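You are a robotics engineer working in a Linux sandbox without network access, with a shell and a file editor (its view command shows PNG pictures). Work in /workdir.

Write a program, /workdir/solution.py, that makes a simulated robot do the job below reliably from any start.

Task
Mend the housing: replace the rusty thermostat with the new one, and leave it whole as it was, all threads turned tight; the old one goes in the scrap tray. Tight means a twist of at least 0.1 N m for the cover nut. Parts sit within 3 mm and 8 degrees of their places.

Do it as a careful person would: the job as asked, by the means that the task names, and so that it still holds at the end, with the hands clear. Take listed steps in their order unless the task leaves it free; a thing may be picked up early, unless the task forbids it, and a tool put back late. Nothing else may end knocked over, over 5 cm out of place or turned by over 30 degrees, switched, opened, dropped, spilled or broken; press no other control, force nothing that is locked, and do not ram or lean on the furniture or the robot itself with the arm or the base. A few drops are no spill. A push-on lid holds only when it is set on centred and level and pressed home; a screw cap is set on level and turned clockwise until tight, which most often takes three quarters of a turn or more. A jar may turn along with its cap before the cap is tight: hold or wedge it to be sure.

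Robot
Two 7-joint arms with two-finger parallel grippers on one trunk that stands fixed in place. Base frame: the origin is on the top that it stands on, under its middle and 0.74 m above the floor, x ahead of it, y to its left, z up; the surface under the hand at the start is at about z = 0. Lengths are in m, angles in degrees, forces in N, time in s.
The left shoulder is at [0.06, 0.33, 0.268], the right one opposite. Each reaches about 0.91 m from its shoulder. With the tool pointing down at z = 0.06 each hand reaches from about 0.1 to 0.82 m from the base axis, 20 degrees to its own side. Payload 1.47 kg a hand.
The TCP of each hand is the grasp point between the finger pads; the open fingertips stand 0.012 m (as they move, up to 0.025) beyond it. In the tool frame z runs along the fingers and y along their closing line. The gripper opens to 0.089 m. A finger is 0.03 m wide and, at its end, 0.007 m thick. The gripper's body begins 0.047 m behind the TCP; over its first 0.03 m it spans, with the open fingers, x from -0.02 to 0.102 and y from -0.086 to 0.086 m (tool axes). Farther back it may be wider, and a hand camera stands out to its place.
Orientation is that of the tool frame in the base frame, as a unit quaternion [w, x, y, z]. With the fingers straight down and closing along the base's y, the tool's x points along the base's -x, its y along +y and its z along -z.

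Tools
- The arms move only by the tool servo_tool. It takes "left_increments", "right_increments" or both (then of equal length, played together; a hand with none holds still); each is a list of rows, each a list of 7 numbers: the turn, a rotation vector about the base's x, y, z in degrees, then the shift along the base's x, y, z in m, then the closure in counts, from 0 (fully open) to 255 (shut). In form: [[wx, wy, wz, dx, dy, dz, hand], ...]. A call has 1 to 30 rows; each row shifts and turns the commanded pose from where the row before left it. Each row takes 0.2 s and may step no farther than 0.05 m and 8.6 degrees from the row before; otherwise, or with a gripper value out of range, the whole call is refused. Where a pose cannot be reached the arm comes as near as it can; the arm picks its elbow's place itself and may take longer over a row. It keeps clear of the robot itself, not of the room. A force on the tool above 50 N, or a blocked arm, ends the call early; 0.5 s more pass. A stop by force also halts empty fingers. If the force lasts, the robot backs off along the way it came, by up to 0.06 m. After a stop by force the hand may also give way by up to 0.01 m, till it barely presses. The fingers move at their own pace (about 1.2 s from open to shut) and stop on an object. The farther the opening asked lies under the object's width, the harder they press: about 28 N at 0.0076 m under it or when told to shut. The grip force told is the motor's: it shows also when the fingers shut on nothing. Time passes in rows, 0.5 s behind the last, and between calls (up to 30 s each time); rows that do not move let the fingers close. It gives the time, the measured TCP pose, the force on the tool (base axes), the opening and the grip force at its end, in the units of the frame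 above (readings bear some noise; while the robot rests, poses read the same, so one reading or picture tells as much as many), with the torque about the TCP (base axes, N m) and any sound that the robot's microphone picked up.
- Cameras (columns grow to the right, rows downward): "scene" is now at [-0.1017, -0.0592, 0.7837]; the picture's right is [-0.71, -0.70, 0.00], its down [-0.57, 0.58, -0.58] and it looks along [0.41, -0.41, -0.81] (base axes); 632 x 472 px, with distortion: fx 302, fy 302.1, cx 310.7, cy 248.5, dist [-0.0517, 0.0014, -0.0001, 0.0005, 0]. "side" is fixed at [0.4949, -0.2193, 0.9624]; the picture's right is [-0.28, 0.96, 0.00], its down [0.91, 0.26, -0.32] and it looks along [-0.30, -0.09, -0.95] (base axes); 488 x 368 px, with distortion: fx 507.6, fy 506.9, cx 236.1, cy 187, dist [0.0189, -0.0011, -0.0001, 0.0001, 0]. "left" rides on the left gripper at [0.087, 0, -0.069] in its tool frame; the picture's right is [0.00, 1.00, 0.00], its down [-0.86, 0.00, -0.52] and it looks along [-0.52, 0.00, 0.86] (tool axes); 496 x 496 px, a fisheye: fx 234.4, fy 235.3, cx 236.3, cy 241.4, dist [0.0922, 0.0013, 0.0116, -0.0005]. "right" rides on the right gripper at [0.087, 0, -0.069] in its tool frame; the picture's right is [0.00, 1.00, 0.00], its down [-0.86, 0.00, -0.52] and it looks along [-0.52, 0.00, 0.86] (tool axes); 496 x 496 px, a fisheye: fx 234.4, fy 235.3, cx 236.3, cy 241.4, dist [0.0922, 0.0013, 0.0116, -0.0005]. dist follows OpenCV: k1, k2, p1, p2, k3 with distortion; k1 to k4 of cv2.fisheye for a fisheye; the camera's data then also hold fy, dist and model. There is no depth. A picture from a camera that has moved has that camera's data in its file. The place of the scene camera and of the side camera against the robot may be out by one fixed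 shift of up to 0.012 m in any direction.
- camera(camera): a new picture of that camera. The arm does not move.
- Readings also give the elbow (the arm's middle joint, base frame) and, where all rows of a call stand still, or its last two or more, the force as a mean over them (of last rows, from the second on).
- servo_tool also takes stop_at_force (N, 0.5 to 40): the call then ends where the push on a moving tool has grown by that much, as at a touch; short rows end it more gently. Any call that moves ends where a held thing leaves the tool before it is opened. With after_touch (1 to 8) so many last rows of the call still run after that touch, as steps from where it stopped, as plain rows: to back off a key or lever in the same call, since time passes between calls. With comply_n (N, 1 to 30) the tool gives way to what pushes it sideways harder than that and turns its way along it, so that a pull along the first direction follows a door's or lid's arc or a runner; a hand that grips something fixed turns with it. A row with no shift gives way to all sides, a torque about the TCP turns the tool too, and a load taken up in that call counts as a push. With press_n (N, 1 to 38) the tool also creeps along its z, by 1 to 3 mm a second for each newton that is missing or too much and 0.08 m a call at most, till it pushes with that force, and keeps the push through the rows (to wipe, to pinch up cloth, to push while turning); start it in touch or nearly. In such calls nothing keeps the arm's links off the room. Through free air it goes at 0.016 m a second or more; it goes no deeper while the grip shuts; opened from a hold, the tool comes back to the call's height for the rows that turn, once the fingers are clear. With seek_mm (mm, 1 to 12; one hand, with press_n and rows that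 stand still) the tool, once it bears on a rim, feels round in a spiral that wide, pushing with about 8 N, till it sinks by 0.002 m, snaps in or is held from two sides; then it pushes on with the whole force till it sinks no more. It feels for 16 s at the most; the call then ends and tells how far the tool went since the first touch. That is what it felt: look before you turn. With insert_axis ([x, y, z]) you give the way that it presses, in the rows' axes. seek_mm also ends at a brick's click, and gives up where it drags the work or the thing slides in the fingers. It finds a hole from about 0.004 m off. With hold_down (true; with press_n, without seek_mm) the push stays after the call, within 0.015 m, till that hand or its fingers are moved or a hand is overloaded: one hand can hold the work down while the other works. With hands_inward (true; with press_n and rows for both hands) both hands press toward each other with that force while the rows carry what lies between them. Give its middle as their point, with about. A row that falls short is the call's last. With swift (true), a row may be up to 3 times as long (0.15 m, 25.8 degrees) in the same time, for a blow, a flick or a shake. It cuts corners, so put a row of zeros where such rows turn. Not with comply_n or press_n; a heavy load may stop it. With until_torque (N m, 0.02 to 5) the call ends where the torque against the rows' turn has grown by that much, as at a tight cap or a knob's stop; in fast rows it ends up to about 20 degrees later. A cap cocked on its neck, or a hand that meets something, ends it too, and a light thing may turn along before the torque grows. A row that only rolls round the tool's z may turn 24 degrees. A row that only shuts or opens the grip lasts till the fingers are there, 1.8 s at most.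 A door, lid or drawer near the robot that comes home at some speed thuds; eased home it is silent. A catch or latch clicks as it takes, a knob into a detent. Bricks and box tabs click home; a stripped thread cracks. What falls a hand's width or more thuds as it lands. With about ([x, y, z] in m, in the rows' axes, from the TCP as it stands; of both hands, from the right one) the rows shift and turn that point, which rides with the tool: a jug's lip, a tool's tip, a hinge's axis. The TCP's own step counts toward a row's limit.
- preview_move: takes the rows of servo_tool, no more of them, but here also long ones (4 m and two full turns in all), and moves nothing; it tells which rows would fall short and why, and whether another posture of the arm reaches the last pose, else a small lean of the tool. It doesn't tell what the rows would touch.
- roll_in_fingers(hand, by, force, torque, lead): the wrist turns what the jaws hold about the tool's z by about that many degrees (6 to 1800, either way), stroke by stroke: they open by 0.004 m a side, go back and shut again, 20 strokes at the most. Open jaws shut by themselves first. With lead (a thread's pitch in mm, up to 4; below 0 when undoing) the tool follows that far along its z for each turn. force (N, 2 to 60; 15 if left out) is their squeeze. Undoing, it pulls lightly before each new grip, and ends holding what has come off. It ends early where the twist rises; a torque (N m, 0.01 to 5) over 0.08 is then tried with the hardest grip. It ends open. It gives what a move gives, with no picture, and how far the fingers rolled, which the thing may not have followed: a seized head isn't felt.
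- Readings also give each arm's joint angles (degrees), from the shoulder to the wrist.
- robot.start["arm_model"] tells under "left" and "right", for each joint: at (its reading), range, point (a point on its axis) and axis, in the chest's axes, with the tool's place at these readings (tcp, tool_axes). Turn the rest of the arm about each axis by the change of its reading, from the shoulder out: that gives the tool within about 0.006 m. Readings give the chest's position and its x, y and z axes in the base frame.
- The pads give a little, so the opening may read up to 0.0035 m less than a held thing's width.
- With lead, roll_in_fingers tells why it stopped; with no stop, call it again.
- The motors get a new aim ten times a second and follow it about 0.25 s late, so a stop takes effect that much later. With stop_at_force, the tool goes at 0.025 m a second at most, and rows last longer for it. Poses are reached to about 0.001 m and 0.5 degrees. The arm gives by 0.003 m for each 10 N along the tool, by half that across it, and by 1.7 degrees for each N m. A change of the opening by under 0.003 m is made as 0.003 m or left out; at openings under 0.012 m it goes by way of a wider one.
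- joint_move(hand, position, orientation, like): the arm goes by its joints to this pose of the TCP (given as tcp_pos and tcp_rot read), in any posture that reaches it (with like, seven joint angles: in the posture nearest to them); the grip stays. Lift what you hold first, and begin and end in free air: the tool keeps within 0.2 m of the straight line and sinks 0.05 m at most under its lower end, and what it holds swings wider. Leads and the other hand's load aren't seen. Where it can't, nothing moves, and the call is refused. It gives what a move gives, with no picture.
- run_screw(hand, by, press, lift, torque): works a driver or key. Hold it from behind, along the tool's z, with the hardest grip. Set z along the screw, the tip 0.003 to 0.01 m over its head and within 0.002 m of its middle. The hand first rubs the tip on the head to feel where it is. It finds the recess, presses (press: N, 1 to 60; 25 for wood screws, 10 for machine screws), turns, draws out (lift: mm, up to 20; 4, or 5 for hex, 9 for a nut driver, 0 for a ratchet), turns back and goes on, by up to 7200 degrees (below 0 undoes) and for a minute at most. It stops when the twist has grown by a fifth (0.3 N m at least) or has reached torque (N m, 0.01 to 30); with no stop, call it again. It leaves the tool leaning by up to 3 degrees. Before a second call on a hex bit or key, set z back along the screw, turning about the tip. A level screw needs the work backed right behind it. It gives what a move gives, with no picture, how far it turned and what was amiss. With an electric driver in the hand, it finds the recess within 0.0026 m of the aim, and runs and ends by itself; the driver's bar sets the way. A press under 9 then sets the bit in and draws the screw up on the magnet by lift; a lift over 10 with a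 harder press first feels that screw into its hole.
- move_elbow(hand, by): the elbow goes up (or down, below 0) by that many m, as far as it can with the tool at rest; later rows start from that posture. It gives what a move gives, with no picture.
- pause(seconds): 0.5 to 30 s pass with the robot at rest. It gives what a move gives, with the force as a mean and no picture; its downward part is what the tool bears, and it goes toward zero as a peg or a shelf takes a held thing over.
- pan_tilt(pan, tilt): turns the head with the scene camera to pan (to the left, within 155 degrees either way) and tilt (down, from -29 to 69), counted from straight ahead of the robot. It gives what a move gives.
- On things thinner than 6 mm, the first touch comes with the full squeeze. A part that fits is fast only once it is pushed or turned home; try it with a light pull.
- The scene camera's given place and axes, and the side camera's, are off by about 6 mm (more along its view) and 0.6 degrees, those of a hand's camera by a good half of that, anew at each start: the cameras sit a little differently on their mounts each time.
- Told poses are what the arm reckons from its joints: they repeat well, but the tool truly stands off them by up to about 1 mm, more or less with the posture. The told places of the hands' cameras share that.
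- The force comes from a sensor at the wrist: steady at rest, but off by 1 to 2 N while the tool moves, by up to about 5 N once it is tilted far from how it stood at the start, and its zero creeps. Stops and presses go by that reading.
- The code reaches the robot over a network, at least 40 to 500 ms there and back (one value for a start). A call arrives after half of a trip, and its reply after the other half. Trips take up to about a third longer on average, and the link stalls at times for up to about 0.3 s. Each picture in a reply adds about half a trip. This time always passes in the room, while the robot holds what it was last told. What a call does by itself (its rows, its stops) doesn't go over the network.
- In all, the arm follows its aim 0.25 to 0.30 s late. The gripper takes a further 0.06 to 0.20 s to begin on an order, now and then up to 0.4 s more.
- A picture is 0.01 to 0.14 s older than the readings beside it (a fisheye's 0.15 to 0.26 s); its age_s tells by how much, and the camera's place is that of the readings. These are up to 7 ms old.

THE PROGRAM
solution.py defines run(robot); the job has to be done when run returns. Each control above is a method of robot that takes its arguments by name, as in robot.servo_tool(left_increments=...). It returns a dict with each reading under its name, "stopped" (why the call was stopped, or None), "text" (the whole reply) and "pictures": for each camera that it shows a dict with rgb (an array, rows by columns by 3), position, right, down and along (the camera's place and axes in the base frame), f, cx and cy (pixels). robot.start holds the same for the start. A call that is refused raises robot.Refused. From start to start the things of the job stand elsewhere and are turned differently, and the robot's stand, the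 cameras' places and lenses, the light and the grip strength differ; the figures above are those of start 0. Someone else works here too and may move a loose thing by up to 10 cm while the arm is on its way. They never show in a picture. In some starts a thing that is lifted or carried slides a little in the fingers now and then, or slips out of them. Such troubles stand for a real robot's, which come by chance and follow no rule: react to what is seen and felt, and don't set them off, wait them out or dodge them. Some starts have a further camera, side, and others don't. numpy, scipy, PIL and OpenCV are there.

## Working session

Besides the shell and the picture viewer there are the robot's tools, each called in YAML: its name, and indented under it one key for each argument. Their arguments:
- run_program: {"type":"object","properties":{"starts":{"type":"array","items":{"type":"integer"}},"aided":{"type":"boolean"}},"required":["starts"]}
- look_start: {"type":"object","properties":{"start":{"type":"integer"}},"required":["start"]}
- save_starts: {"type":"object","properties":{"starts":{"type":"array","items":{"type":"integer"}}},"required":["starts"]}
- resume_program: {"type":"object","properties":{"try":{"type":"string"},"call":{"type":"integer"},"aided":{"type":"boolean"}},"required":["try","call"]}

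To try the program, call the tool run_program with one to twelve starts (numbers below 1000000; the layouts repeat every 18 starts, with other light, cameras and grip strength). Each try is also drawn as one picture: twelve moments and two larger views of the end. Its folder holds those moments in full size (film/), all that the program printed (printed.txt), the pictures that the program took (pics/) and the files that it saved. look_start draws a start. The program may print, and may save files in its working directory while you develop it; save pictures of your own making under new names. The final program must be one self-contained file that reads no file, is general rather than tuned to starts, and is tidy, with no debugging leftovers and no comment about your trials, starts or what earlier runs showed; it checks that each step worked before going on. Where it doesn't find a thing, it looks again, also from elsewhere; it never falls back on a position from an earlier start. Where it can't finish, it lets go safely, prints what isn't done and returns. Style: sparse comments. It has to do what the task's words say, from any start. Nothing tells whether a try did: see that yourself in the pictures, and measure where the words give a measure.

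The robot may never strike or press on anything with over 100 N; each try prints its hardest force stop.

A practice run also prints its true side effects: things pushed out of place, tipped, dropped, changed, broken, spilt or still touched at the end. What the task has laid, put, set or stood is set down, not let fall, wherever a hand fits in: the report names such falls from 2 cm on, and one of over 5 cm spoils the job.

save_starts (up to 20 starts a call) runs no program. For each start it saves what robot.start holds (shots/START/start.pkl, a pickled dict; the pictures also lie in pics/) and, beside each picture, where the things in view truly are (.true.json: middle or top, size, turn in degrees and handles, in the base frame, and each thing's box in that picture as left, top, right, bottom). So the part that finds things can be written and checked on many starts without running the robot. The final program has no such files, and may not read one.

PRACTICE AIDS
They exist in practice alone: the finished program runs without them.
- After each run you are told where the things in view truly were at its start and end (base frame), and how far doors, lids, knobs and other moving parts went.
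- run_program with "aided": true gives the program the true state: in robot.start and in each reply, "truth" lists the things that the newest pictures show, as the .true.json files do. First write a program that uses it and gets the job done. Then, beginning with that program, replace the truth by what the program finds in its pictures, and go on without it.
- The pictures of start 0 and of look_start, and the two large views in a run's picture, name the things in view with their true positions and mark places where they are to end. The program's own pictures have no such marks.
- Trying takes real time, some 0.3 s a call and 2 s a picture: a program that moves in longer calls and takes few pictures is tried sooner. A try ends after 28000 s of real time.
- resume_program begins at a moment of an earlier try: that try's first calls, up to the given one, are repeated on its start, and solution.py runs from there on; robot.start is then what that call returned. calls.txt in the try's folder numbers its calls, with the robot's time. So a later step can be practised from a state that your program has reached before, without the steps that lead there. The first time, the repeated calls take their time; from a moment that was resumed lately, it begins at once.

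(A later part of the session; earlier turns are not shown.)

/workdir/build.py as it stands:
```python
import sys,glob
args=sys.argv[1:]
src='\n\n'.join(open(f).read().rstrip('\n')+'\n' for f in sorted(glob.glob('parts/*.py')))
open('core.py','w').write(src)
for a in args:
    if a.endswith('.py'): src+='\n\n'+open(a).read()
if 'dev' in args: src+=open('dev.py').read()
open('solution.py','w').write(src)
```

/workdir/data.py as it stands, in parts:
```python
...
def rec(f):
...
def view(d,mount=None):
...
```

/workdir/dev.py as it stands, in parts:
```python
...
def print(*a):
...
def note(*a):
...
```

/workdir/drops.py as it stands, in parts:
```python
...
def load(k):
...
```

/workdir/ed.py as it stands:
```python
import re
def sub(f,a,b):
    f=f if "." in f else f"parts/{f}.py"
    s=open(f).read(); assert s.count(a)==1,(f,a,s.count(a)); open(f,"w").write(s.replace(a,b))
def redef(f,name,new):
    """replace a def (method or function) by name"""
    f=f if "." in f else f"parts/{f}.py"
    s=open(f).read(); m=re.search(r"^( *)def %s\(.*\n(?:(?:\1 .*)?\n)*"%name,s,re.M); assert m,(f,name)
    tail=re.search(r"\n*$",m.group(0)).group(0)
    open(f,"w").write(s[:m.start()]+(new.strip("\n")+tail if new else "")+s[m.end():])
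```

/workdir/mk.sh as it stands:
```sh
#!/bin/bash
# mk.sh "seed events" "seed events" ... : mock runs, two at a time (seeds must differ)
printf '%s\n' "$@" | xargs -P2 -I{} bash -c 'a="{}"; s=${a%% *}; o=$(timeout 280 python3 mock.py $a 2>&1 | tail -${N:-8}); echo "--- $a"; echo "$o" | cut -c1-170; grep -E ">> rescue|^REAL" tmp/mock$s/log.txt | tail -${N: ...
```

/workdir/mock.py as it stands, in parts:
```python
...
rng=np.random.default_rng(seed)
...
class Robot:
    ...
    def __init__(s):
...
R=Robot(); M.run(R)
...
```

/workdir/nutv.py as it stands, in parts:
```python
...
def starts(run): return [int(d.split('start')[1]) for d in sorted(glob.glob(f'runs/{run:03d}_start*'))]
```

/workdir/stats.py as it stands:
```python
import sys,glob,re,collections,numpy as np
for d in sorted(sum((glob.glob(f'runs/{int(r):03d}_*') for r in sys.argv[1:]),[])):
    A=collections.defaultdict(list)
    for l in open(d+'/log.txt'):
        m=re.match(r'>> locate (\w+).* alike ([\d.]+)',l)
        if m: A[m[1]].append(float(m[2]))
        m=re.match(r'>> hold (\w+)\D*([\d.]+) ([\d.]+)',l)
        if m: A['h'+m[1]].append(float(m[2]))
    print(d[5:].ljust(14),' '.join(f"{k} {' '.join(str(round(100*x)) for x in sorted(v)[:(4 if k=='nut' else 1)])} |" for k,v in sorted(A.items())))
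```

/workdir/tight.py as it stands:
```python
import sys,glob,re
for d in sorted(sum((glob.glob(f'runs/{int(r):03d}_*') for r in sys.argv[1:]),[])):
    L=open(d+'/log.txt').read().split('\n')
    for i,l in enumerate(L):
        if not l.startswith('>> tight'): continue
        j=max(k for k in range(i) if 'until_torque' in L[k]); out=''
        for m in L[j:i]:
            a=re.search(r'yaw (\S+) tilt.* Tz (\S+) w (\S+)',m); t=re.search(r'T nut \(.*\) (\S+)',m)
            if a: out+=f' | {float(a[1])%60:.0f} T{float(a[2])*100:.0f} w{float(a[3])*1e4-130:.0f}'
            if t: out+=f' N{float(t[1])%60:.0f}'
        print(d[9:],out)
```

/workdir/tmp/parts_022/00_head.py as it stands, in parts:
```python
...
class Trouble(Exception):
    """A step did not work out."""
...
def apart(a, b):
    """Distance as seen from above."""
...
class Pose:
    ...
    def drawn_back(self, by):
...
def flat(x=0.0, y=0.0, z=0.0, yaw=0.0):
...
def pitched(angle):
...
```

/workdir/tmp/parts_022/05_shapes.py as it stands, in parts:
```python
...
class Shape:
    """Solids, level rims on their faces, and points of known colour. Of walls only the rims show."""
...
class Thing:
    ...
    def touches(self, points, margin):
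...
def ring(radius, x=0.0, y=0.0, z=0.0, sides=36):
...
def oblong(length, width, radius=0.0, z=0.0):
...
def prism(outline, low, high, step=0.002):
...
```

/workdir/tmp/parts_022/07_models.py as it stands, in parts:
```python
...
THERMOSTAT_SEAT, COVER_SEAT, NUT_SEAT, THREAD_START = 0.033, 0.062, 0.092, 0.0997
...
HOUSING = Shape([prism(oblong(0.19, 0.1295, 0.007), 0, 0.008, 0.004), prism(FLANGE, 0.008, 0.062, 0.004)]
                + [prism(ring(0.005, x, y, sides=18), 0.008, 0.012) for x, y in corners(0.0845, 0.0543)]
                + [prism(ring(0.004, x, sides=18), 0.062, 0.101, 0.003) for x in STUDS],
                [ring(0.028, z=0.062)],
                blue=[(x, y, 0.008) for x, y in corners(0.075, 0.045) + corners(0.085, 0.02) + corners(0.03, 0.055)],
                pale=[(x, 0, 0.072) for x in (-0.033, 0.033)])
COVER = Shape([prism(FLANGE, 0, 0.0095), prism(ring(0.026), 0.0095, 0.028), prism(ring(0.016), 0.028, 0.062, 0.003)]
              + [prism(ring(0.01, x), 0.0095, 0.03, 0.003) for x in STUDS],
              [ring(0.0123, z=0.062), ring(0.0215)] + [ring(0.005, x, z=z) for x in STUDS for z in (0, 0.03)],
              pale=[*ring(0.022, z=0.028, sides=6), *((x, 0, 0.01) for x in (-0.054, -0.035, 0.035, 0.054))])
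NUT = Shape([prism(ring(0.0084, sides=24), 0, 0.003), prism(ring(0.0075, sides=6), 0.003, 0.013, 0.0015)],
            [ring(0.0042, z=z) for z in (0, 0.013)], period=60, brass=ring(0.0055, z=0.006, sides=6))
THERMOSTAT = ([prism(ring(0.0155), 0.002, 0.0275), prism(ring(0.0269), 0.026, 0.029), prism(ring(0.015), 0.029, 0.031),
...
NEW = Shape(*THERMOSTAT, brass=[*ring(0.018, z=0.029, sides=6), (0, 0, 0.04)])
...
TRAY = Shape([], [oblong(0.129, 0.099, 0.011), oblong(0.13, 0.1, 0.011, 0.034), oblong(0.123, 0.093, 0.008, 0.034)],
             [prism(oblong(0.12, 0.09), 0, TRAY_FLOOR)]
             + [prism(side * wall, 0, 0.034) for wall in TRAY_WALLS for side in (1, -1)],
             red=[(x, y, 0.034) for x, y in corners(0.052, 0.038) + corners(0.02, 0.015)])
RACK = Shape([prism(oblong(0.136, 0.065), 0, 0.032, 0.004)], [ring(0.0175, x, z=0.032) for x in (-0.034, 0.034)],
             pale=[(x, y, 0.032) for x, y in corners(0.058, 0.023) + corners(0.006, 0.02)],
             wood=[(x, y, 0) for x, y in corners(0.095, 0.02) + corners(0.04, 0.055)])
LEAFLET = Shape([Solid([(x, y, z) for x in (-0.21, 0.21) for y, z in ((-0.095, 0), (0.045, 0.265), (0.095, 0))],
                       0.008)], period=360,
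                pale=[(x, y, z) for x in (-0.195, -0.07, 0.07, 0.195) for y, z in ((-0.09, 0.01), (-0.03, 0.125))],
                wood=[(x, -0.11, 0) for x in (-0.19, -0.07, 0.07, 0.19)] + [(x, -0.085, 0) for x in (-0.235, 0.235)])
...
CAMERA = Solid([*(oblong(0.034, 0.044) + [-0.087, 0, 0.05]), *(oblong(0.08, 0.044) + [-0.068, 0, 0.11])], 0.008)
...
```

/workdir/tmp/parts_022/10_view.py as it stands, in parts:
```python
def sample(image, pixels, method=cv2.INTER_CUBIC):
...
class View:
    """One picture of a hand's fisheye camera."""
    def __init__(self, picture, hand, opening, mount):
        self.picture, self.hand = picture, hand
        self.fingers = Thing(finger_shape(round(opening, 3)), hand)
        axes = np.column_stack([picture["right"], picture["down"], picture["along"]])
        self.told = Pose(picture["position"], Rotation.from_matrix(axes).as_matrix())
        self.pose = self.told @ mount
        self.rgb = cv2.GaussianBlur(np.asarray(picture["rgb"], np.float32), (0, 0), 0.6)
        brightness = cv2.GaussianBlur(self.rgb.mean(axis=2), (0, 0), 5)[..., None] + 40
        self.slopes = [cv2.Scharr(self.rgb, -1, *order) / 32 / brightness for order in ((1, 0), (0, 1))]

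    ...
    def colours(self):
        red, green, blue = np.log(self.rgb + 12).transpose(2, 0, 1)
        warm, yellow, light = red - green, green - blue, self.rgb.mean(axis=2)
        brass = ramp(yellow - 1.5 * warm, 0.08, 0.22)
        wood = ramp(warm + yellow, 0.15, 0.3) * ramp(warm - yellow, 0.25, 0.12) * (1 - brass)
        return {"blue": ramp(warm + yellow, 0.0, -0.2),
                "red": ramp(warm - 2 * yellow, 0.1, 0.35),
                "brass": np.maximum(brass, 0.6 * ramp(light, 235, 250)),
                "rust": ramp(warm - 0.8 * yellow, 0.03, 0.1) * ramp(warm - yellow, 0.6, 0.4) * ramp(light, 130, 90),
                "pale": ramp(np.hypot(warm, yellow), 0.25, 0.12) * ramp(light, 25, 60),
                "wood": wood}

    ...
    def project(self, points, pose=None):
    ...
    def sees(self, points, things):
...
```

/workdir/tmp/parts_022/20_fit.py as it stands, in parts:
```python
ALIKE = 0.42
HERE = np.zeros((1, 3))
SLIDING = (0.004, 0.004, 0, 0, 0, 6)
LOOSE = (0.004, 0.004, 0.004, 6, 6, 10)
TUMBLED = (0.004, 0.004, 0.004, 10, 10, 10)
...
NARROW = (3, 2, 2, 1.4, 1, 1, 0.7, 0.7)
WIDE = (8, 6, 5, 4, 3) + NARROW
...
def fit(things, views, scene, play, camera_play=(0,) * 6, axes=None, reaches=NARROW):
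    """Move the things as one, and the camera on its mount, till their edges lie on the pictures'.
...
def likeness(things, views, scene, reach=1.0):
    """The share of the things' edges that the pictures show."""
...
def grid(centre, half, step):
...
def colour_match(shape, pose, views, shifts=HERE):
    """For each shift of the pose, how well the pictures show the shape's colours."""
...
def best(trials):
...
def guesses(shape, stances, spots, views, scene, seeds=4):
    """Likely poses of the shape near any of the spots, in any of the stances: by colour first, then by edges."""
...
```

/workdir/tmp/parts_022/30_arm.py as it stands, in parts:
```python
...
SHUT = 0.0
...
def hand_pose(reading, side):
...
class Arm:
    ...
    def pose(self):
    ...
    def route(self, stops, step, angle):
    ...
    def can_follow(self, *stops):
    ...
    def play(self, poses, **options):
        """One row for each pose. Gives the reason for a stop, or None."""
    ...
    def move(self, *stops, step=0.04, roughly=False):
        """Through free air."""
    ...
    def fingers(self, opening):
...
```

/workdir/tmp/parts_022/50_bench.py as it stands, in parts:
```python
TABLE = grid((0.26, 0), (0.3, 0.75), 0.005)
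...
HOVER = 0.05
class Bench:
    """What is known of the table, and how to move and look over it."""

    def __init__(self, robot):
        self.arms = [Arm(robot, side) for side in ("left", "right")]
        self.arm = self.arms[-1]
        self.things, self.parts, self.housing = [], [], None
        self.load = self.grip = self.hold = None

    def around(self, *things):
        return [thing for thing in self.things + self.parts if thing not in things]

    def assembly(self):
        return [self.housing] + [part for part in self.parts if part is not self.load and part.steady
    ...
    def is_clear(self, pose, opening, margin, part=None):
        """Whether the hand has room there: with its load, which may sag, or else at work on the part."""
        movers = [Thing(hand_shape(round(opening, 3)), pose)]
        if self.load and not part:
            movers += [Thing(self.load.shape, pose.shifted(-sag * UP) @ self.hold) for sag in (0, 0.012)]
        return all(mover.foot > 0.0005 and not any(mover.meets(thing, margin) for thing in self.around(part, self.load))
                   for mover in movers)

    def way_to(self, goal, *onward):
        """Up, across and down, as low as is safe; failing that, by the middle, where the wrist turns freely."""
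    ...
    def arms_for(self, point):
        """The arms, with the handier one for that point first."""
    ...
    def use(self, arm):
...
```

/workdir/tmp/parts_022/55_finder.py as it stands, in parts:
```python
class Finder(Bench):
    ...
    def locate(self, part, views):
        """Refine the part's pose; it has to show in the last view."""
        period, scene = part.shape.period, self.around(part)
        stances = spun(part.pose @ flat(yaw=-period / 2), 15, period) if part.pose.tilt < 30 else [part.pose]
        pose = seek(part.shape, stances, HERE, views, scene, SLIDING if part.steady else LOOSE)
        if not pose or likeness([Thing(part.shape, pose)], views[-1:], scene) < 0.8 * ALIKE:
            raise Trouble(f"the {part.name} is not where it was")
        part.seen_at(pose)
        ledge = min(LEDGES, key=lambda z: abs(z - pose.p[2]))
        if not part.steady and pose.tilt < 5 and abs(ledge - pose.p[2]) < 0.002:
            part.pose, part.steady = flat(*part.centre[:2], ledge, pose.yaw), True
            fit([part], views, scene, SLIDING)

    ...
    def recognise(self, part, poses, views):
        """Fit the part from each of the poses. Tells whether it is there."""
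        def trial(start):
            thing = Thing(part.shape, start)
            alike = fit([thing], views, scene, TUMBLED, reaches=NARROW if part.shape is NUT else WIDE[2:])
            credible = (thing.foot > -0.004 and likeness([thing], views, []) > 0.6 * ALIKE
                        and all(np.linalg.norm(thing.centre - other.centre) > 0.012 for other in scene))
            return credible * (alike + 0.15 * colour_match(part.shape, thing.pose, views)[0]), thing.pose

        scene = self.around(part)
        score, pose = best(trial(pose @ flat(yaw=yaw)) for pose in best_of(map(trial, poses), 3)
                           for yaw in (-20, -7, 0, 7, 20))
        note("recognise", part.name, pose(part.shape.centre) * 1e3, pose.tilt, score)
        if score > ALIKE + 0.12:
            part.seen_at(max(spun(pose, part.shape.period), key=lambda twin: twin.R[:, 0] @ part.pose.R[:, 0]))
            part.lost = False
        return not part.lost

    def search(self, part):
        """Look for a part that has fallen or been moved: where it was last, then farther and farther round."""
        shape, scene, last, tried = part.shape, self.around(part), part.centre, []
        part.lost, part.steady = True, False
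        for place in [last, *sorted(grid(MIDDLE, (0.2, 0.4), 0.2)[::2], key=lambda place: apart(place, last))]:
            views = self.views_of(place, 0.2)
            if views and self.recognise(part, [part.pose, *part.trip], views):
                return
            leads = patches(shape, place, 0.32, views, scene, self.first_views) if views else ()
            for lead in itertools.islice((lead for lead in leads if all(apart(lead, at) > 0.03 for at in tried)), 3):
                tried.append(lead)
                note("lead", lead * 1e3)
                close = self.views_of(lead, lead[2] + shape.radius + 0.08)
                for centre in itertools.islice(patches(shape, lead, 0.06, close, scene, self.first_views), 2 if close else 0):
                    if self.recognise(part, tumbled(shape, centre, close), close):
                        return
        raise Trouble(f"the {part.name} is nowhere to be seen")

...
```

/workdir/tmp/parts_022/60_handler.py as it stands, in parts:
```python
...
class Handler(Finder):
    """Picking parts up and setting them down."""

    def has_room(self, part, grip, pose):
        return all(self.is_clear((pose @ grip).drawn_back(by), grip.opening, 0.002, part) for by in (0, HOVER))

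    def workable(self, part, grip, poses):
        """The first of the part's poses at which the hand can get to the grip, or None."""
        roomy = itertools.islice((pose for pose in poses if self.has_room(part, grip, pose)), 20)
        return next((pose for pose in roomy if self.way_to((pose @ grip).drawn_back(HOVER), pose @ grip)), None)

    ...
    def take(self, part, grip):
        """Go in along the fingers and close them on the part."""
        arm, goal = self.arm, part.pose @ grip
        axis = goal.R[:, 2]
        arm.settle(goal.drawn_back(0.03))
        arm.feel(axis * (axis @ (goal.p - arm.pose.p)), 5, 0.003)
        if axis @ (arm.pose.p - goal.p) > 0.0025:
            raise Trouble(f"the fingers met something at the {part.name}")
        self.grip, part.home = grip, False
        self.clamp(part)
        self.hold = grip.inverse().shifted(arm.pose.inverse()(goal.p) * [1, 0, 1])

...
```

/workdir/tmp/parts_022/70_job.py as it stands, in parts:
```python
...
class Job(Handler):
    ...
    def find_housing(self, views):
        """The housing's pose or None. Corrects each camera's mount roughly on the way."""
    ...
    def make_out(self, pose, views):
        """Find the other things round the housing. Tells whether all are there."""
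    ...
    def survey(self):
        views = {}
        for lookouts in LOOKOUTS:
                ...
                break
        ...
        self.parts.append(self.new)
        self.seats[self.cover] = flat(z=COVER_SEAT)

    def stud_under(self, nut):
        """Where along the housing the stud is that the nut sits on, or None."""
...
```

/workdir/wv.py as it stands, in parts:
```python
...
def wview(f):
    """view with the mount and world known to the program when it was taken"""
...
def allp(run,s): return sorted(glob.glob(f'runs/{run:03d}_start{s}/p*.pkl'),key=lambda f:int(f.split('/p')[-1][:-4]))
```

View /workdir/tmp/a.png

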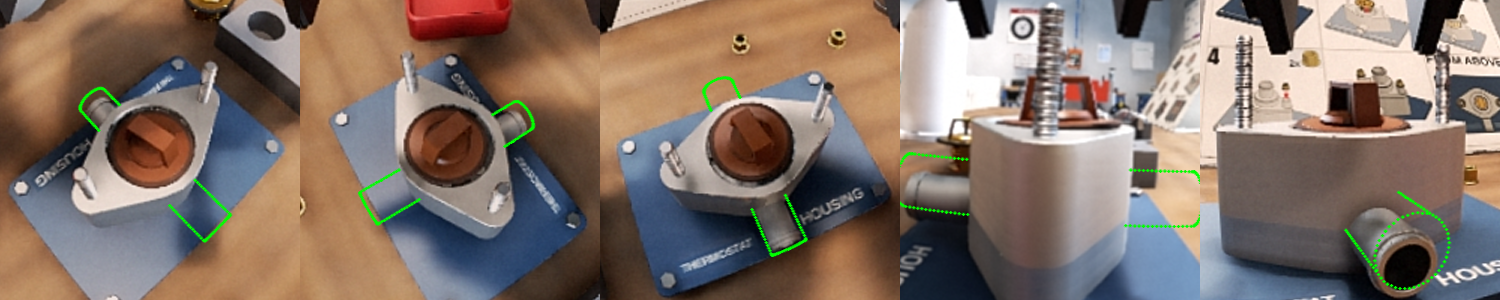

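```bash
cd /workdir && python3 - <<'E'
from ed import *
sub('07_models','''                [ring(0.028, z=0.062)],
''','''                [ring(0.028, z=0.062)], [prism(oblong(0.02, 0.129), 0.016, 0.036)],
''')
sub('07_models','''NUT = Shape([prism(ring(0.0084, sides=24), 0, 0.003), prism(ring(0.0075, sides=6), 0.003, 0.013, 0.0015)],
            [ring(0.0042, z=z) for z in (0, 0.013)], period=60, brass=ring(0.0055, z=0.006, sides=6))''',
'''NUT = Shape([prism(ring(0.0083, sides=24), 0, 0.0025), prism(ring(0.0075, sides=6), 0.0025, 0.0128, 0.0015)],
            [ring(0.0042, z=z) for z in (0, 0.0128)], period=60,
            brass=[*ring(0.0058, z=0.0128, sides=6), *ring(0.006, z=0.003, sides=6)])''')
sub('10_view','(0, 0), 0.6)','(0, 0), 0.45)')
sub('20_fit','ALIKE = 0.42\n','ALIKE, CONVINCING = 0.42, 0.55\n')
redef('20_fit','seek','''
def merit(thing, views, scene, play, reaches=NARROW):
    """Fit the thing and rate the outcome by edges and colour."""
    return fit([thing], views, scene, play, reaches=reaches) + 0.15 * colour_match(thing.shape, thing.pose, views)[0]


def seek(shape, stances, spots, views, scene, play, known=()):
    """The best fitting pose, or None where nothing looks like the shape."""
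    things = [Thing(shape, pose) for pose in (*known, *guesses(shape, stances, spots, views, scene))]
    return best([(ALIKE + 0.07, None), *((merit(thing, views, scene, play), thing.pose) for thing in things)])[1]
''')
sub('55_finder','SLIDING if part.steady else LOOSE)','SLIDING if part.steady else LOOSE, [part.pose])')
sub('55_finder','''            alike = fit([thing], views, scene, TUMBLED, reaches=NARROW if part.shape is NUT else WIDE[2:])
            credible = (thing.foot > -0.004 and likeness([thing], views, []) > 0.6 * ALIKE
                        and all(np.linalg.norm(thing.centre - other.centre) > 0.012 for other in scene))
            return credible * (alike + 0.15 * colour_match(part.shape, thing.pose, views)[0]), thing.pose

        scene = self.around(part)
''','''            score = merit(thing, views, self.around(part), TUMBLED, NARROW if part.shape is NUT else WIDE[2:])
            credible = (thing.foot > -0.004 and likeness([thing], views, []) > 0.6 * ALIKE
                        and all(np.linalg.norm(thing.centre - other.centre) > 0.012 for other in others))
            return credible * score, thing.pose

        others = [other for other in self.parts if other is not part]
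''')
sub('55_finder','score > ALIKE + 0.12','score > CONVINCING')
sub('55_finder','''        shape, scene, last, tried = part.shape, self.around(part), part.centre, []
''','''        shape, scene, last = part.shape, self.around(part), part.centre
        tried = [other.centre for other in scene if other.shape is shape]
''')
sub('60_handler','''    def has_room(self, part, grip, pose):
        return all(self.is_clear((pose @ grip).drawn_back(by), grip.opening, 0.002, part) for by in (0, HOVER))
''','''    def __init__(self, robot):
        super().__init__(robot)
        self.snags = []

    def has_room(self, part, grip, pose, margin=0.002):
        return all(self.is_clear((pose @ grip).drawn_back(by), grip.opening, margin, part) for by in (0, HOVER))

    def has_snagged(self, hand):
        return any(np.abs(hand(CAMERA.centre) - snag(CAMERA.centre)).max() < 0.008 for snag in self.snags)
''')
sub('60_handler','''        roomy = itertools.islice((pose for pose in poses if self.has_room(part, grip, pose)), 20)
        return next((pose for pose in roomy if''','''        roomy = (pose for pose in poses if self.has_room(part, grip, pose) and not self.has_snagged(pose @ grip))
        return next((pose for pose in itertools.islice(roomy, 20) if''')
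sub('60_handler','''        axis = goal.R[:, 2]
''','''        if not self.has_room(part, grip, part.pose, 0):
            raise Trouble(f"the hand has no room at the {part.name}")
        axis = goal.R[:, 2]
''')
sub('60_handler','''            raise Trouble(f"the fingers met''','''            self.snags.append(goal)
            raise Trouble(f"the fingers met''')
sub('50_bench','mover.foot > 0.0005 and','mover.foot > margin / 4 and')
sub('70_job','''        self.seats[self.cover] = flat(z=COVER_SEAT)
''','''        self.seats[self.cover] = flat(z=COVER_SEAT)
        self.use(self.arms_for(self.housing.pose.p)[0])
''')
E
cat > force.py <<'E'


# dev only: let big parts fall in mid-carry
def _rig(chance, tilts):
    carry, state = Handler.carry, dict(rng=None, done=set())
    def rigged(self, part, grip, place):
        state['rng'] = rng = state['rng'] or np.random.default_rng(int(np.sum(self.arm.robot.start['pictures']['scene']['rgb'])))
        key = (part.name, self.new.home)
        if part.shape is NUT or key in state['done'] or grip not in part.grips:
            return carry(self, part, grip, place)
        def go(goal):
            if not self.load:
                return Bench.go(self, goal)
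            state['done'].add(key)
            if rng.random() > chance:
                return Bench.go(self, goal)
            arm = self.arm; poses = arm.route(self.way_to(goal), 0.025, 8.2); k = rng.integers(1, len(poses) + 1)
            arm.play(poses[:k]); here = arm.aim
            tilted = here @ pitched(rng.choice(tilts))
            if self.is_clear(tilted, arm.width, 0.005) and arm.can_follow(tilted): arm.move(tilted, roughly=True)
            note('FORCED', part.name, here.p * 1e3, arm.aim.tilt)
            arm.fingers(0.085 if part.shape is COVER else 0.05); arm.move(here, roughly=True); arm.fingers(SHUT)
            raise Trouble('forced drop')
        self.go = go
        try:
            return carry(self, part, grip, place)
        finally:
            del self.go
    Handler.carry = rigged
_rig(1.0, (-20, -10, 0, 10, 20))
E
python3 build.py dev && ./mk.sh "1 drop4:1" "3"; grep -n "start" mock.py | head
```

```text
--- 3
The thermostat is replaced and the housing is closed tight.
MOCK 3 [] OK t 726
REAL 33 CPU 33
--- 1 drop4:1
Trying to put the rusty thermostat in the scrap tray: the held thing left the tool
The thermostat is replaced and the housing is closed tight.
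MOCK 1 ['drop4:1'] OK t 857
>> rescue rusty thermostat 65.783 939 2 0 0 0.053 31 35
REAL 70 CPU 69
83:        s.m={k:nudge(np.r_[rng.normal(0,.0025,3),rng.normal(0,.2,3)]) for k in s.h}; s.start=s.read()
```

```bash
cd /workdir && cat data.py truths.py | head -50; cat > surv.py <<'E'
import sys; sys.path.insert(0,'/workdir')
from nutv import *
from multiprocessing import Pool
import json
cv2.setNumThreads(1)
class Rb:
    start={s+'_tcp_pos':[.3,y,.38] for s,y in(('left',.58),('right',-.58))}|{s+'_tcp_rot':[0,0,1,0] for s in('left','right')}|{s+'_grip_width':.0888 for s in('left','right')}
core.note=lambda *a:0
def true(s):
    T={}
    for f in glob.glob(f'shots/{s%18}/**/*.true.json',recursive=True):
        d=json.load(open(f))
        for t in (d['things'] if isinstance(d,dict) else d): T[t['name']]=t
    return T
def one(a):
    run,s=a; j=Job(Rb()); views={}
    for f in allp(run,s)[:4]:
        d=rec(f); views.setdefault(j.arms[d['side']=='right'],[]).append(view(d,Pose()))
    pose=j.find_housing(views)
    if not pose: return f'{run} {s} NO HOUSING'
    vs=sum(views.values(),[]); j.make_out(pose,vs); T=true(s); H=np.array(T['outlet cover']['centre'])
    want={HOUSING:H,RACK:H+[.015,.165,0],TRAY:T['scrap tray']['centre'],LEAFLET:T['thermostat housing leaflet']['centre'],NEW:T['new thermostat']['centre']}
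    out=f'{run} {s:4}'
    for sh,c in want.items():
        t=next((t for t in j.things+[j.new] if t and t.shape is sh),None)
        out+=' |  --  ' if not t else f' | {apart(t.centre,c)*1e3:2.0f} {100*(likeness([t],vs,j.around(t))+.15*colour_match(sh,t.pose,vs)[0]):.0f}'
    return out
if __name__=='__main__':
    print('housing rack tray leaflet new')
    with Pool(2) as p:
        for l in p.imap(one,[(int(r),s) for r in sys.argv[1:] for s in starts(int(r))]): print(l,flush=True)
E
timeout 560 python3 surv.py 18 20 22
```

```text
import pickle,glob,cv2,numpy as np
from core import *
def rec(f):
    d=pickle.load(open(f,'rb'))
    if 'pic' in d:
        d['pic']['rgb']=cv2.imdecode(d['pic']['png'],1)
    else:
        d=dict(pic=d,side='right',state={'right_tcp_pos':d['tcp'],'right_tcp_rot':d['rot'],'right_grip_width':0.088},truth=d.get('truth'))
    d['file']=f
    return d
def tr(d,name):
    return [t for t in d['truth'] or [] if t['name']==name]
def view(d,mount=None):
    if isinstance(d,str): d=rec(d)
    s=d['side']; v=View(d['pic'],hand_pose(d['state'],s),d['state'][s+'_grip_width'],mount or Pose()); v.rec=d
    return v
def plane(v,origin,ax,ay,half=(0.1,0.1),res=0.00025,grid=0.01):
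    a=np.arange(-half[0],half[0],res); b=np.arange(-half[1],half[1],res)
    P=np.array(origin)+a[None,:,None]*np.array(ax)+b[:,None,None]*np.array(ay)
    uv=v.project(P).astype(np.float32)
    im=cv2.remap(v.picture['rgb'],uv[...,0],uv[...,1],cv2.INTER_CUBIC)[...,::-1].copy()
    if grid:
        for i in range(-30,31):
            for j in range(-30,31):
                x,y=int(round((i*grid+half[0])/res)),int(round((j*grid+half[1])/res))
                cv2.circle(im,(x,y),2 if i%5==0 and j%5==0 else 1,(0,0,255) if i==0 or j==0 else (0,255,0),-1)
    return im
import json,glob,pickle,sys
def truth(s):
    out=[]
    for f in sorted(glob.glob(f'shots/{s}/pics/*.true.json')):
        for t in json.load(open(f))['things']:
            t=dict(t); t.pop('box',None)
            if t not in out: out.append(t)
    return out
if __name__=='__main__':
  for s in range(18):
    d=pickle.load(open(f'shots/{s}/start.pkl','rb'))
    print('==',s,d['left_tcp_pos'],d['left_tcp_rot'],d['right_tcp_pos'],d['right_tcp_rot'],d['chest position'],d['chest axes'][0],d['head pan, tilt'],list(d['pictures']))
    for t in sorted(truth(s),key=lambda t:t['name']):
        print('   ',t['name'],t.get('centre',t.get('top')),t['size'],t['yaw'])
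housing rack tray leaflet new
18   10 |  1 81 |  0 93 |  2 80 |  0 74 |  1 87
18   11 |  0 77 |  1 91 |  2 76 |  1 74 |  1 82
18   12 |  3 65 |  1 80 |  2 61 |  2 72 |  2 76
18   14 |  1 88 |  1 93 |  2 86 |  0 92 |  2 87
18    2 |  1 71 |  1 90 |  2 79 |  1 85 |  1 77
18    3 |  4 71 |  1 82 |  2 78 |  4 65 |  3 69
18    4 |  2 82 |  1 91 |  2 82 |  1 81 |  1 77
18    5 |  1 81 |  2 90 |  1 78 |  2 91 |  2 81
18    6 |  1 75 |  1 85 |  1 77 |  1 74 |  1 79
18    7 |  2 83 |  1 92 |  1 90 |  1 76 |  2 85
18    8 |  2 80 |  1 87 |  1 87 |  2 90 |  1 83multiprocessing.pool.RemoteTraceback: 
"""
Traceback (most recent call last):
  File "/workdir/surv.py", line 22, in one
    want={HOUSING:H,RACK:H+[.015,.165,0],TRAY:T['scrap tray']['centre'],LEAFLET:T['thermostat housing leaflet']['centre'],NEW:T['new thermostat']['centre']}
                                              ~^^^^^^^^^^^^^^
KeyError: 'scrap tray'
"""

The above exception was the direct cause of the following exception:

Traceback (most recent call last):
  File "/workdir/surv.py", line 31, in <module>
    for l in p.imap(one,[(int(r),s) for r in sys.argv[1:] for s in starts(int(r))]): print(l,flush=True)
             ~~~~~~^^^^^^^^^^^^^^^^^^^^^^^^^^^^^^^^^^^^^^^^^^^^^^^^^^^^^^^^^^^^^^^^
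KeyError: 'scrap tray'
```

```bash
cd /workdir && sed -i "s/TRAY:T\['scrap tray'\]\['centre'\]/TRAY:T.get('scrap tray',{'centre':j.tray.centre if j.tray else H})['centre']/" surv.py && timeout 560 python3 surv.py 20 22; python3 build.py force.py dev
```

```text
housing rack tray leaflet new
20   18 |  1 83 |  1 92 |  4 96 |  2 79 |  1 81
20   19 |  1 79 |  2 91 |  2 83 |  1 78 |  1 81
20   20 |  2 79 |  2 89 |  2 81 |  2 84 |  2 79
20   21 |  1 84 |  1 95 |  1 82 |  2 80 |  1 80
20   22 |  2 77 |  1 97 |  0 95 |  3 82 |  1 84
20   23 |  0 84 |  0 92 |  0 75 |  0 92 |  0 79
20   24 |  3 77 |  2 89 |  1 86 |  1 75 |  1 81
20   25 |  2 80 |  1 90 |  1 76 |  1 76 |  2 77
20   27 |  0 82 |  0 87 |  0 78 |  1 76 |  0 77
20   31 |  1 77 |  --   |  3 74 |  --   |  1 73
20   32 |  0 71 |  2 81 |  0 87 |  1 78 |  1 81
20   33 |  1 77 |  1 85 |  0 80 |  1 80 |  1 84
22  100 |  1 74 |  1 92 |  0 84 |  1 73 |  1 89
22  101 |  1 66 |  2 85 |  3 71 |  2 72 |  3 76
22  102 |  1 87 |  0 93 |  1 78 |  0 85 |  1 86
22  103 |  2 76 |  1 87 |  2 76 |  1 84 |  1 75
22  105 |  4 56 |  1 86 |  0 81 |  0 88 |  1 76
22  106 |  1 75 |  1 85 |  3 85 |  1 77 |  1 70
22  107 |  3 47 |  0 86 |  2 74 |  1 92 |  1 78
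22  108 |  4 52 |  1 88 |  3 83 |  2 73 |  2 79
22  109 |  1 77 |  1 90 |  1 85 |  1 78 |  0 81
22   14 |  1 84 |  1 88 |  3 85 |  1 87 |  2 86
22    3 |  1 69 |  1 84 |  1 76 |  6 62 |  1 68
22    8 |  1 88 |  1 90 |  1 88 |  2 92 |  0 86
```

```bash
cd /workdir && cat > tmp/t.py <<'E'
import sys; sys.path.insert(0,'/workdir')
from nutv import *
rows=[]
vs=[wview(f) for f in allp(20,31)[:4]]
rows.append(np.hstack([v.picture['rgb'][::-1,::-1,::-1] for v in vs]))
rows.append(np.hstack([(np.dstack([v.colours[c] for c in('pale','brass','wood')])*255).astype(np.uint8)[::-1,::-1] for v in vs]))
cv2.imwrite('tmp/a.png',cv2.resize(np.vstack(rows),None,fx=.7,fy=.7,interpolation=cv2.INTER_AREA))
E
python3 tmp/t.py; grep ">> found" runs/020_start31/log.txt | sed 's/array//g; s/np.float64//g'
```

```text
>> found [(([ 0.26, -0.12,  0.  ]), 89.7, (0.66)), None, (([ 0.27, -0.34,  0.  ]), 84.9, (0.59)), None, (([0.29, 0.09, 0.  ]), 63.2, (0.6))]
>> found [(([ 0.26, -0.12,  0.  ]), 90.1, (0.62)), (([ 0.56, -0.16,  0.  ]), -83.6, (0.65)), (([ 0.27, -0.34, -0.  ]), 84.9, (0.58)), (([0.28, 0.04, 0.  ]), 0.0, (0.72)), (([0.29, 0.09, 0.  ]), 61.7, (0.62))]
```

View /workdir/tmp/a.png

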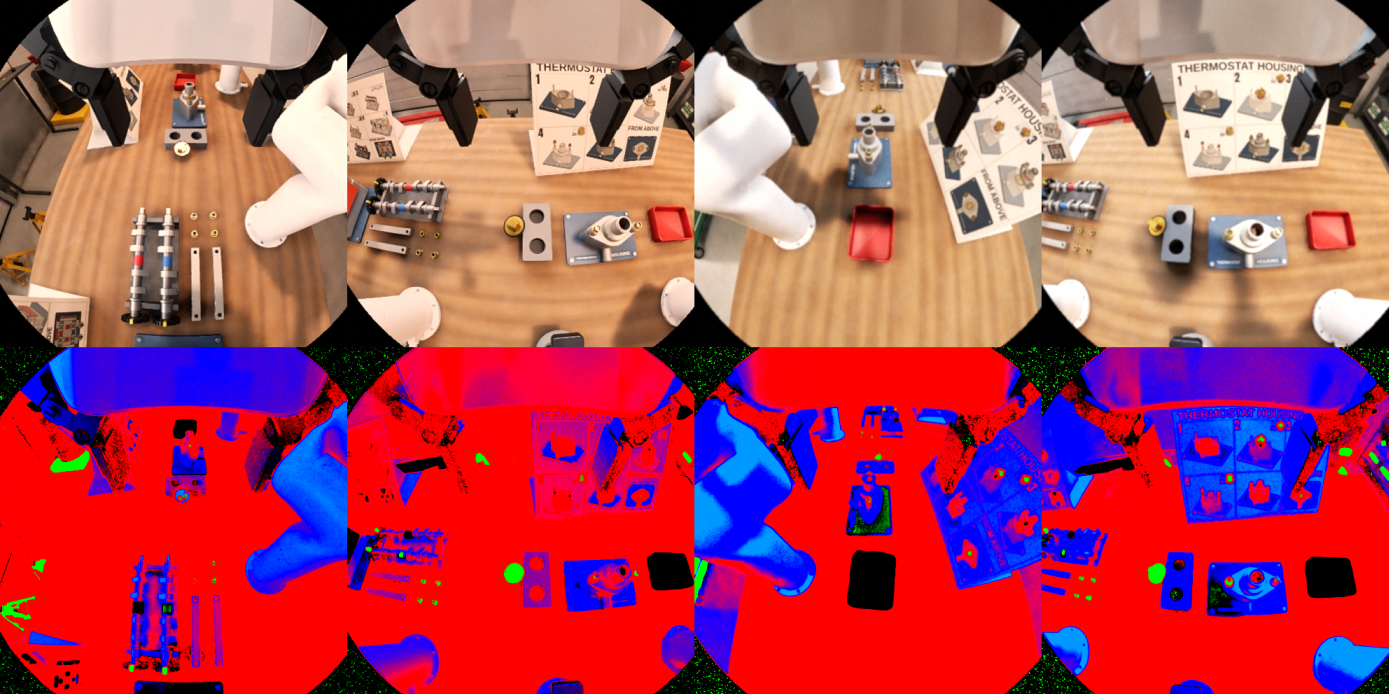

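```bash
cd /workdir && cat > tmp/cast.py <<'E'
import sys; sys.path.insert(0,'/workdir')
from nutv import *
from multiprocessing import Pool
cv2.setNumThreads(1)
def one(a):
    out=[]
    fs=allp(*a); W=wview(fs[12]).things
    for i,f in enumerate(fs[:4]+fs[10:60:2]):
        v=wview(f); L=np.log(v.rgb+12); C=np.dstack([L[...,0]-L[...,1],L[...,1]-L[...,2],v.rgb.mean(2)])
        things=v.things or W
        pts=TABLE[::7]; pts=pts[v.sees(pts,[])]
        if len(pts)<50: continue
        row=dict(i=i,a=a,med=np.median(sample(C,v.project(pts)),0))
        for t in things:
            c,pr=next(iter(t.shape.colours.items())); p=t.pose(pr); p=p[v.sees(p,[x for x in things if x is not t])]
            if len(p)>2: row[t.name]=np.median(sample(C,v.project(p)),0)
        out.append(row)
    return out
if __name__=='__main__':
    with Pool(2) as p: R=sum(p.map(one,[(r,s) for r in(18,20,22) for s in starts(r) if len(allp(r,s))>13]),[])
    pickle.dump(R,open('tmp/cast.pkl','wb'))
    np.set_printoptions(precision=2,suppress=True)
    print(len(R),np.percentile([r['med'] for r in R],[0,1,10,50,90,99,100],axis=0).T)
    for n in('HOUSING','RACK','LEAFLET','COVER','TRAY','NEW','OLD','NUT'):
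        X=np.array([r[n] for r in R if n in r]); M=np.array([r['med'] for r in R if n in r]); M=M-np.median(M,0)
        print(n,len(X)); 
        for k in(0,1): print('   ',k,np.percentile(X[:,:2]-k*M[:,:2],[3,16,50,84,97],axis=0).T.round(2).tolist())
E
timeout 560 python3 tmp/cast.py
```

```text
771 [[  0.     0.05   0.14   0.2    0.26   0.32   0.4 ]
 [ -0.01   0.05   0.16   0.25   0.31   0.35   0.41]
 [ 68.05  93.95 116.37 140.67 165.32 185.38 197.09]]
HOUSING 746
    0 [[-0.34, -0.28, -0.21, -0.14, -0.08], [-0.32, -0.26, -0.2, -0.14, -0.1]]
    1 [[-0.34, -0.28, -0.21, -0.12, -0.07], [-0.33, -0.28, -0.2, -0.12, -0.05]]
RACK 534
    0 [[-0.1, -0.06, -0.01, 0.02, 0.05], [-0.1, -0.07, -0.03, 0.0, 0.02]]
    1 [[-0.1, -0.06, -0.01, 0.02, 0.06], [-0.11, -0.07, -0.03, 0.01, 0.06]]
LEAFLET 357
    0 [[0.0, 0.02, 0.04, 0.07, 0.11], [0.02, 0.04, 0.06, 0.09, 0.14]]
    1 [[-0.02, 0.01, 0.04, 0.09, 0.14], [-0.01, 0.02, 0.06, 0.12, 0.22]]
COVER 522
    0 [[-0.05, -0.02, 0.02, 0.06, 0.24], [-0.02, 0.0, 0.03, 0.07, 0.23]]
    1 [[-0.06, -0.02, 0.02, 0.07, 0.24], [-0.04, -0.01, 0.03, 0.09, 0.24]]
TRAY 516
    0 [[0.57, 0.77, 1.09, 1.4, 1.62], [-0.02, 0.02, 0.07, 0.14, 0.22]]
    1 [[0.58, 0.8, 1.08, 1.4, 1.61], [-0.03, 0.02, 0.07, 0.14, 0.24]]
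NEW 467
    0 [[0.0, 0.09, 0.25, 0.33, 0.42], [0.04, 0.37, 0.76, 0.93, 1.05]]
    1 [[0.01, 0.12, 0.25, 0.32, 0.4], [0.08, 0.39, 0.77, 0.93, 1.1]]
OLD 287
    0 [[0.11, 0.38, 0.52, 0.62, 0.74], [0.07, 0.23, 0.37, 0.47, 0.6]]
    1 [[0.14, 0.39, 0.52, 0.62, 0.74], [0.06, 0.24, 0.37, 0.49, 0.62]]
NUT 714
    0 [[0.01, 0.07, 0.14, 0.23, 0.32], [0.05, 0.22, 0.4, 0.54, 0.67]]
    1 [[0.0, 0.06, 0.14, 0.26, 0.33], [0.04, 0.22, 0.4, 0.55, 0.75]]
```

```bash
cd /workdir && cat > tmp/t.py <<'E'
import sys; sys.path.insert(0,'/workdir')
from nutv import *
R=pickle.load(open('tmp/cast.pkl','rb'))
R.sort(key=lambda r:r['med'][:2].sum())
print([(r['a'],r['i'],r['med'].round(2).tolist()) for r in R[:12]])
print([(r['a'],r['i'],r['med'].round(2).tolist()) for r in R if r['i']<4][:6])
out=[]
for s in range(58):
    d=pickle.load(open(f'shots/{s}/start.pkl','rb'))
    for c in('left','right'):
        v=View(d['pictures'][c],hand_pose(d,c),.088,Pose()); L=np.log(v.rgb+12); C=np.dstack([L[...,0]-L[...,1],L[...,1]-L[...,2],v.rgb.mean(2),v.colours['wood']]).astype(np.float32)
        pts=TABLE[::7]; pts=pts[v.sees(pts,[])]; S=sample(C,v.project(pts))
        out.append((round(float((S[:,3]>.5).mean()),2),s,c,np.median(S,0)[:3].astype(float).round(2).tolist(),v.picture['rgb']))
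out.sort(key=lambda o:o[0]); print([o[:4] for o in out[:8]])
fs=lambda r:(lambda f:f[:4]+f[10:60:2])(allp(*r['a']))[r['i']]
cv2.imwrite('tmp/a.png',cv2.resize(np.vstack([np.hstack([o[4][::-1,::-1,::-1] for o in out[:5]]),np.hstack([rec(fs(r))['pic']['rgb'][::-1,::-1,::-1] for r in R[:10:2]])]),None,fx=.55,fy=.55,interpolation=cv2.INTER_AREA))
E
python3 tmp/t.py
```

```text
[((22, 105), 15, [0.0, -0.009999999776482582, 123.01000213623047]), ((20, 20), 8, [0.009999999776482582, 0.03999999910593033, 149.42999267578125]), ((18, 7), 10, [0.019999999552965164, 0.05000000074505806, 133.9199981689453]), ((20, 24), 16, [0.03999999910593033, 0.03999999910593033, 128.4600067138672]), ((22, 102), 5, [0.07999999821186066, 0.0, 81.75]), ((22, 105), 19, [0.03999999910593033, 0.05000000074505806, 148.86000061035156]), ((20, 27), 21, [0.03999999910593033, 0.05999999865889549, 168.08999633789062]), ((22, 102), 19, [0.09000000357627869, 0.009999999776482582, 84.58000183105469]), ((18, 9), 11, [0.05999999865889549, 0.05000000074505806, 97.41999816894531]), ((22, 107), 22, [0.05000000074505806, 0.05999999865889549, 116.05999755859375]), ((22, 107), 5, [0.05000000074505806, 0.05999999865889549, 117.11000061035156]), ((20, 33), 13, [0.05000000074505806, 0.07999999821186066, 124.61000061035156])]
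[((20, 18), 1, [0.10999999940395355, 0.15000000596046448, 144.08999633789062]), ((22, 103), 1, [0.10999999940395355, 0.15000000596046448, 155.32000732421875]), ((20, 20), 3, [0.10000000149011612, 0.1599999964237213, 169.7899932861328]), ((20, 24), 1, [0.11999999731779099, 0.1599999964237213, 156.2100067138672]), ((20, 33), 1, [0.10000000149011612, 0.1899999976158142, 147.13999938964844]), ((22, 106), 3, [0.11999999731779099, 0.17000000178813934, 192.58999633789062])]
[(0.27, 28, 'left', [-0.0, 0.05, 215.44]), (0.37, 33, 'left', [0.02, 0.06, 146.3]), (0.43, 27, 'left', [0.09, 0.11, 191.92]), (0.43, 46, 'left', [0.05, 0.09, 167.79]), (0.46, 24, 'left', [0.08, 0.13, 173.63]), (0.46, 45, 'left', [0.07, 0.09, 142.45]), (0.46, 52, 'left', [0.06, 0.14, 127.15]), (0.47, 9, 'left', [0.05, 0.11, 156.21])]
```

View /workdir/tmp/a.png

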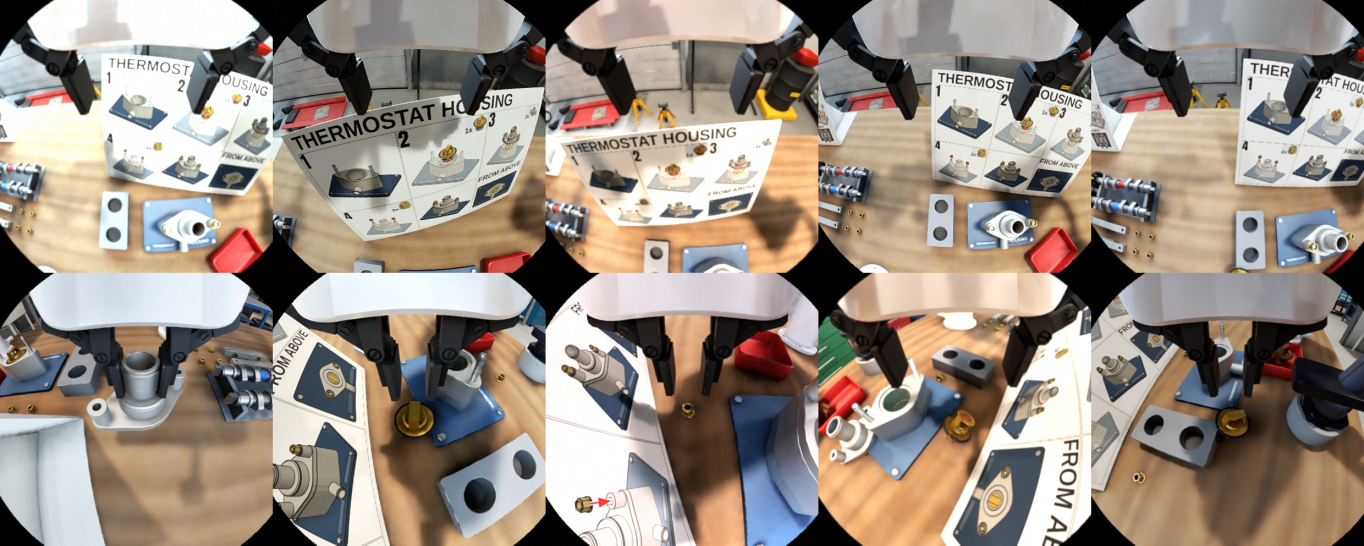

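```bash
cd /workdir && cat > tmp/cast2.py <<'E'
import sys; sys.path.insert(0,'/workdir')
from nutv import *
from multiprocessing import Pool
cv2.setNumThreads(1)
def one(a):
    out=[]
    fs=allp(*a); W=wview(fs[9 if a!=(20,31) else 12]).things
    for i,f in enumerate(fs[:4]):
        v=wview(f); L=np.log(v.rgb+12); C=np.dstack([L[...,0]-L[...,1],L[...,1]-L[...,2]])
        pts=grid((.25,W[0].pose.p[1]-.05),(.1,.3),.01); pts=pts[v.sees(pts,W)]; pts=pts[~np.any([t.touches(pts,.01) for t in W],axis=0)]
        pale=[]
        for t in W:
            if t.name in('RACK','LEAFLET'):
                p=t.pose(t.shape.colours['pale']); pale+=list(p[v.sees(p,[x for x in W if x is not t])])
        if len(pts)<30 or len(pale)<4: continue
        S=C.sum(2); 
        out.append([*np.percentile(S[50:330,80:400],[50,75]),*np.percentile(sample(S,v.project(pts)),[5,50]),*np.percentile(sample(S,v.project(np.array(pale))),[50,80])])
    return out
if __name__=='__main__':
    with Pool(2) as p: R=np.array(sum(p.map(one,[(r,s) for r in(18,20,22) for s in starts(r) if len(allp(r,s))>13]),[]))
    np.set_printoptions(precision=2,suppress=True)
    R=R[np.argsort(R[:,1])]; print('p50 p75 | wood p5 p50 | pale p50 p80'); print(R[:8]); print(R[-8:]); print(np.corrcoef(R.T)[:2]); print(np.percentile(R,[0,5,50,95,100],axis=0)); print(np.percentile(R[:,2:]/R[:,1:2],[0,5,50,95,100],axis=0))
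E
timeout 560 python3 tmp/cast2.py
```

```text
p50 p75 | wood p5 p50 | pale p50 p80
[[ 0.24  0.34  0.29  0.45 -0.06  0.01]
 [ 0.26  0.37  0.38  0.49 -0.01  0.09]
 [ 0.25  0.38  0.31  0.52 -0.08  0.03]
 [ 0.28  0.4   0.33  0.57 -0.03  0.1 ]
 [ 0.25  0.4   0.29  0.44 -0.09  0.01]
 [ 0.33  0.41  0.36  0.52 -0.01  0.09]
 [ 0.33  0.41  0.35  0.52 -0.12  0.04]
 [ 0.29  0.41  0.4   0.57  0.07  0.13]]
[[0.49 0.65 0.46 0.64 0.08 0.17]
 [0.61 0.66 0.48 0.62 0.1  0.18]
 [0.61 0.66 0.48 0.62 0.13 0.19]
 [0.62 0.67 0.42 0.63 0.04 0.15]
 [0.61 0.67 0.38 0.66 0.14 0.15]
 [0.61 0.69 0.42 0.65 0.07 0.19]
 [0.62 0.72 0.65 0.8  0.26 0.34]
 [0.72 0.8  0.68 0.88 0.27 0.34]]
[[1.   0.8  0.37 0.55 0.51 0.58]
 [0.8  1.   0.36 0.63 0.66 0.65]]
[[ 0.21  0.34 -0.17  0.44 -0.12  0.01]
 [ 0.26  0.41  0.03  0.48 -0.08  0.04]
 [ 0.43  0.53  0.38  0.56  0.    0.1 ]
 [ 0.58  0.65  0.51  0.66  0.11  0.19]
 [ 0.72  0.8   0.68  0.88  0.27  0.34]]
[[-0.37  0.92 -0.3   0.02]
 [ 0.05  0.94 -0.18  0.08]
 [ 0.73  1.04  0.    0.2 ]
 [ 0.93  1.33  0.17  0.31]
 [ 1.04  1.45  0.37  0.47]]
```

```bash
cd /workdir && sed -i 's/np.percentile(S\[50:330,80:400\],\[50,75\])/np.percentile(S,[80,85])/' tmp/cast2.py && timeout 300 python3 tmp/cast2.py | tail -16 | head -11
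```

```text
 [0.65 0.66 0.42 0.63 0.04 0.15]
 [0.65 0.67 0.42 0.65 0.07 0.19]
 [0.74 0.78 0.65 0.8  0.26 0.34]
 [0.78 0.81 0.68 0.88 0.27 0.34]]
[[1.   0.99 0.39 0.68 0.75 0.72]
 [0.99 1.   0.41 0.71 0.75 0.75]]
[[ 0.37  0.4  -0.17  0.44 -0.12  0.01]
 [ 0.42  0.46  0.03  0.48 -0.08  0.04]
 [ 0.51  0.54  0.38  0.56  0.    0.1 ]
 [ 0.62  0.65  0.51  0.66  0.11  0.19]
 [ 0.78  0.81  0.68  0.88  0.27  0.34]]
```

```bash
cd /workdir && python3 - <<'E'
from ed import *
sub('10_view','''        red, green, blue = np.log(self.rgb + 12).transpose(2, 0, 1)
        warm, yellow, light = red - green, green - blue, self.rgb.mean(axis=2)
''','''        """How well each pixel fits each colour. The wooden top gives the picture's cast."""
        red, green, blue = np.log(self.rgb + 12).transpose(2, 0, 1)
        cast = 0.3 * (np.percentile(red - blue, 85).clip(0.44, 0.9) - 0.54)
        warm, yellow, light = red - green - cast, green - blue - cast, self.rgb.mean(axis=2)
''')
E
python3 build.py force.py dev; timeout 560 python3 surv.py 20 | tail -4
```

```text
20   27 |  0 83 |  0 87 |  0 78 |  1 76 |  0 77
20   31 |  3 59 |  1 89 |  3 74 |  1 85 |  1 74
20   32 |  0 71 |  2 81 |  0 87 |  1 78 |  1 81
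20   33 |  1 77 |  1 85 |  0 80 |  1 80 |  1 84
```

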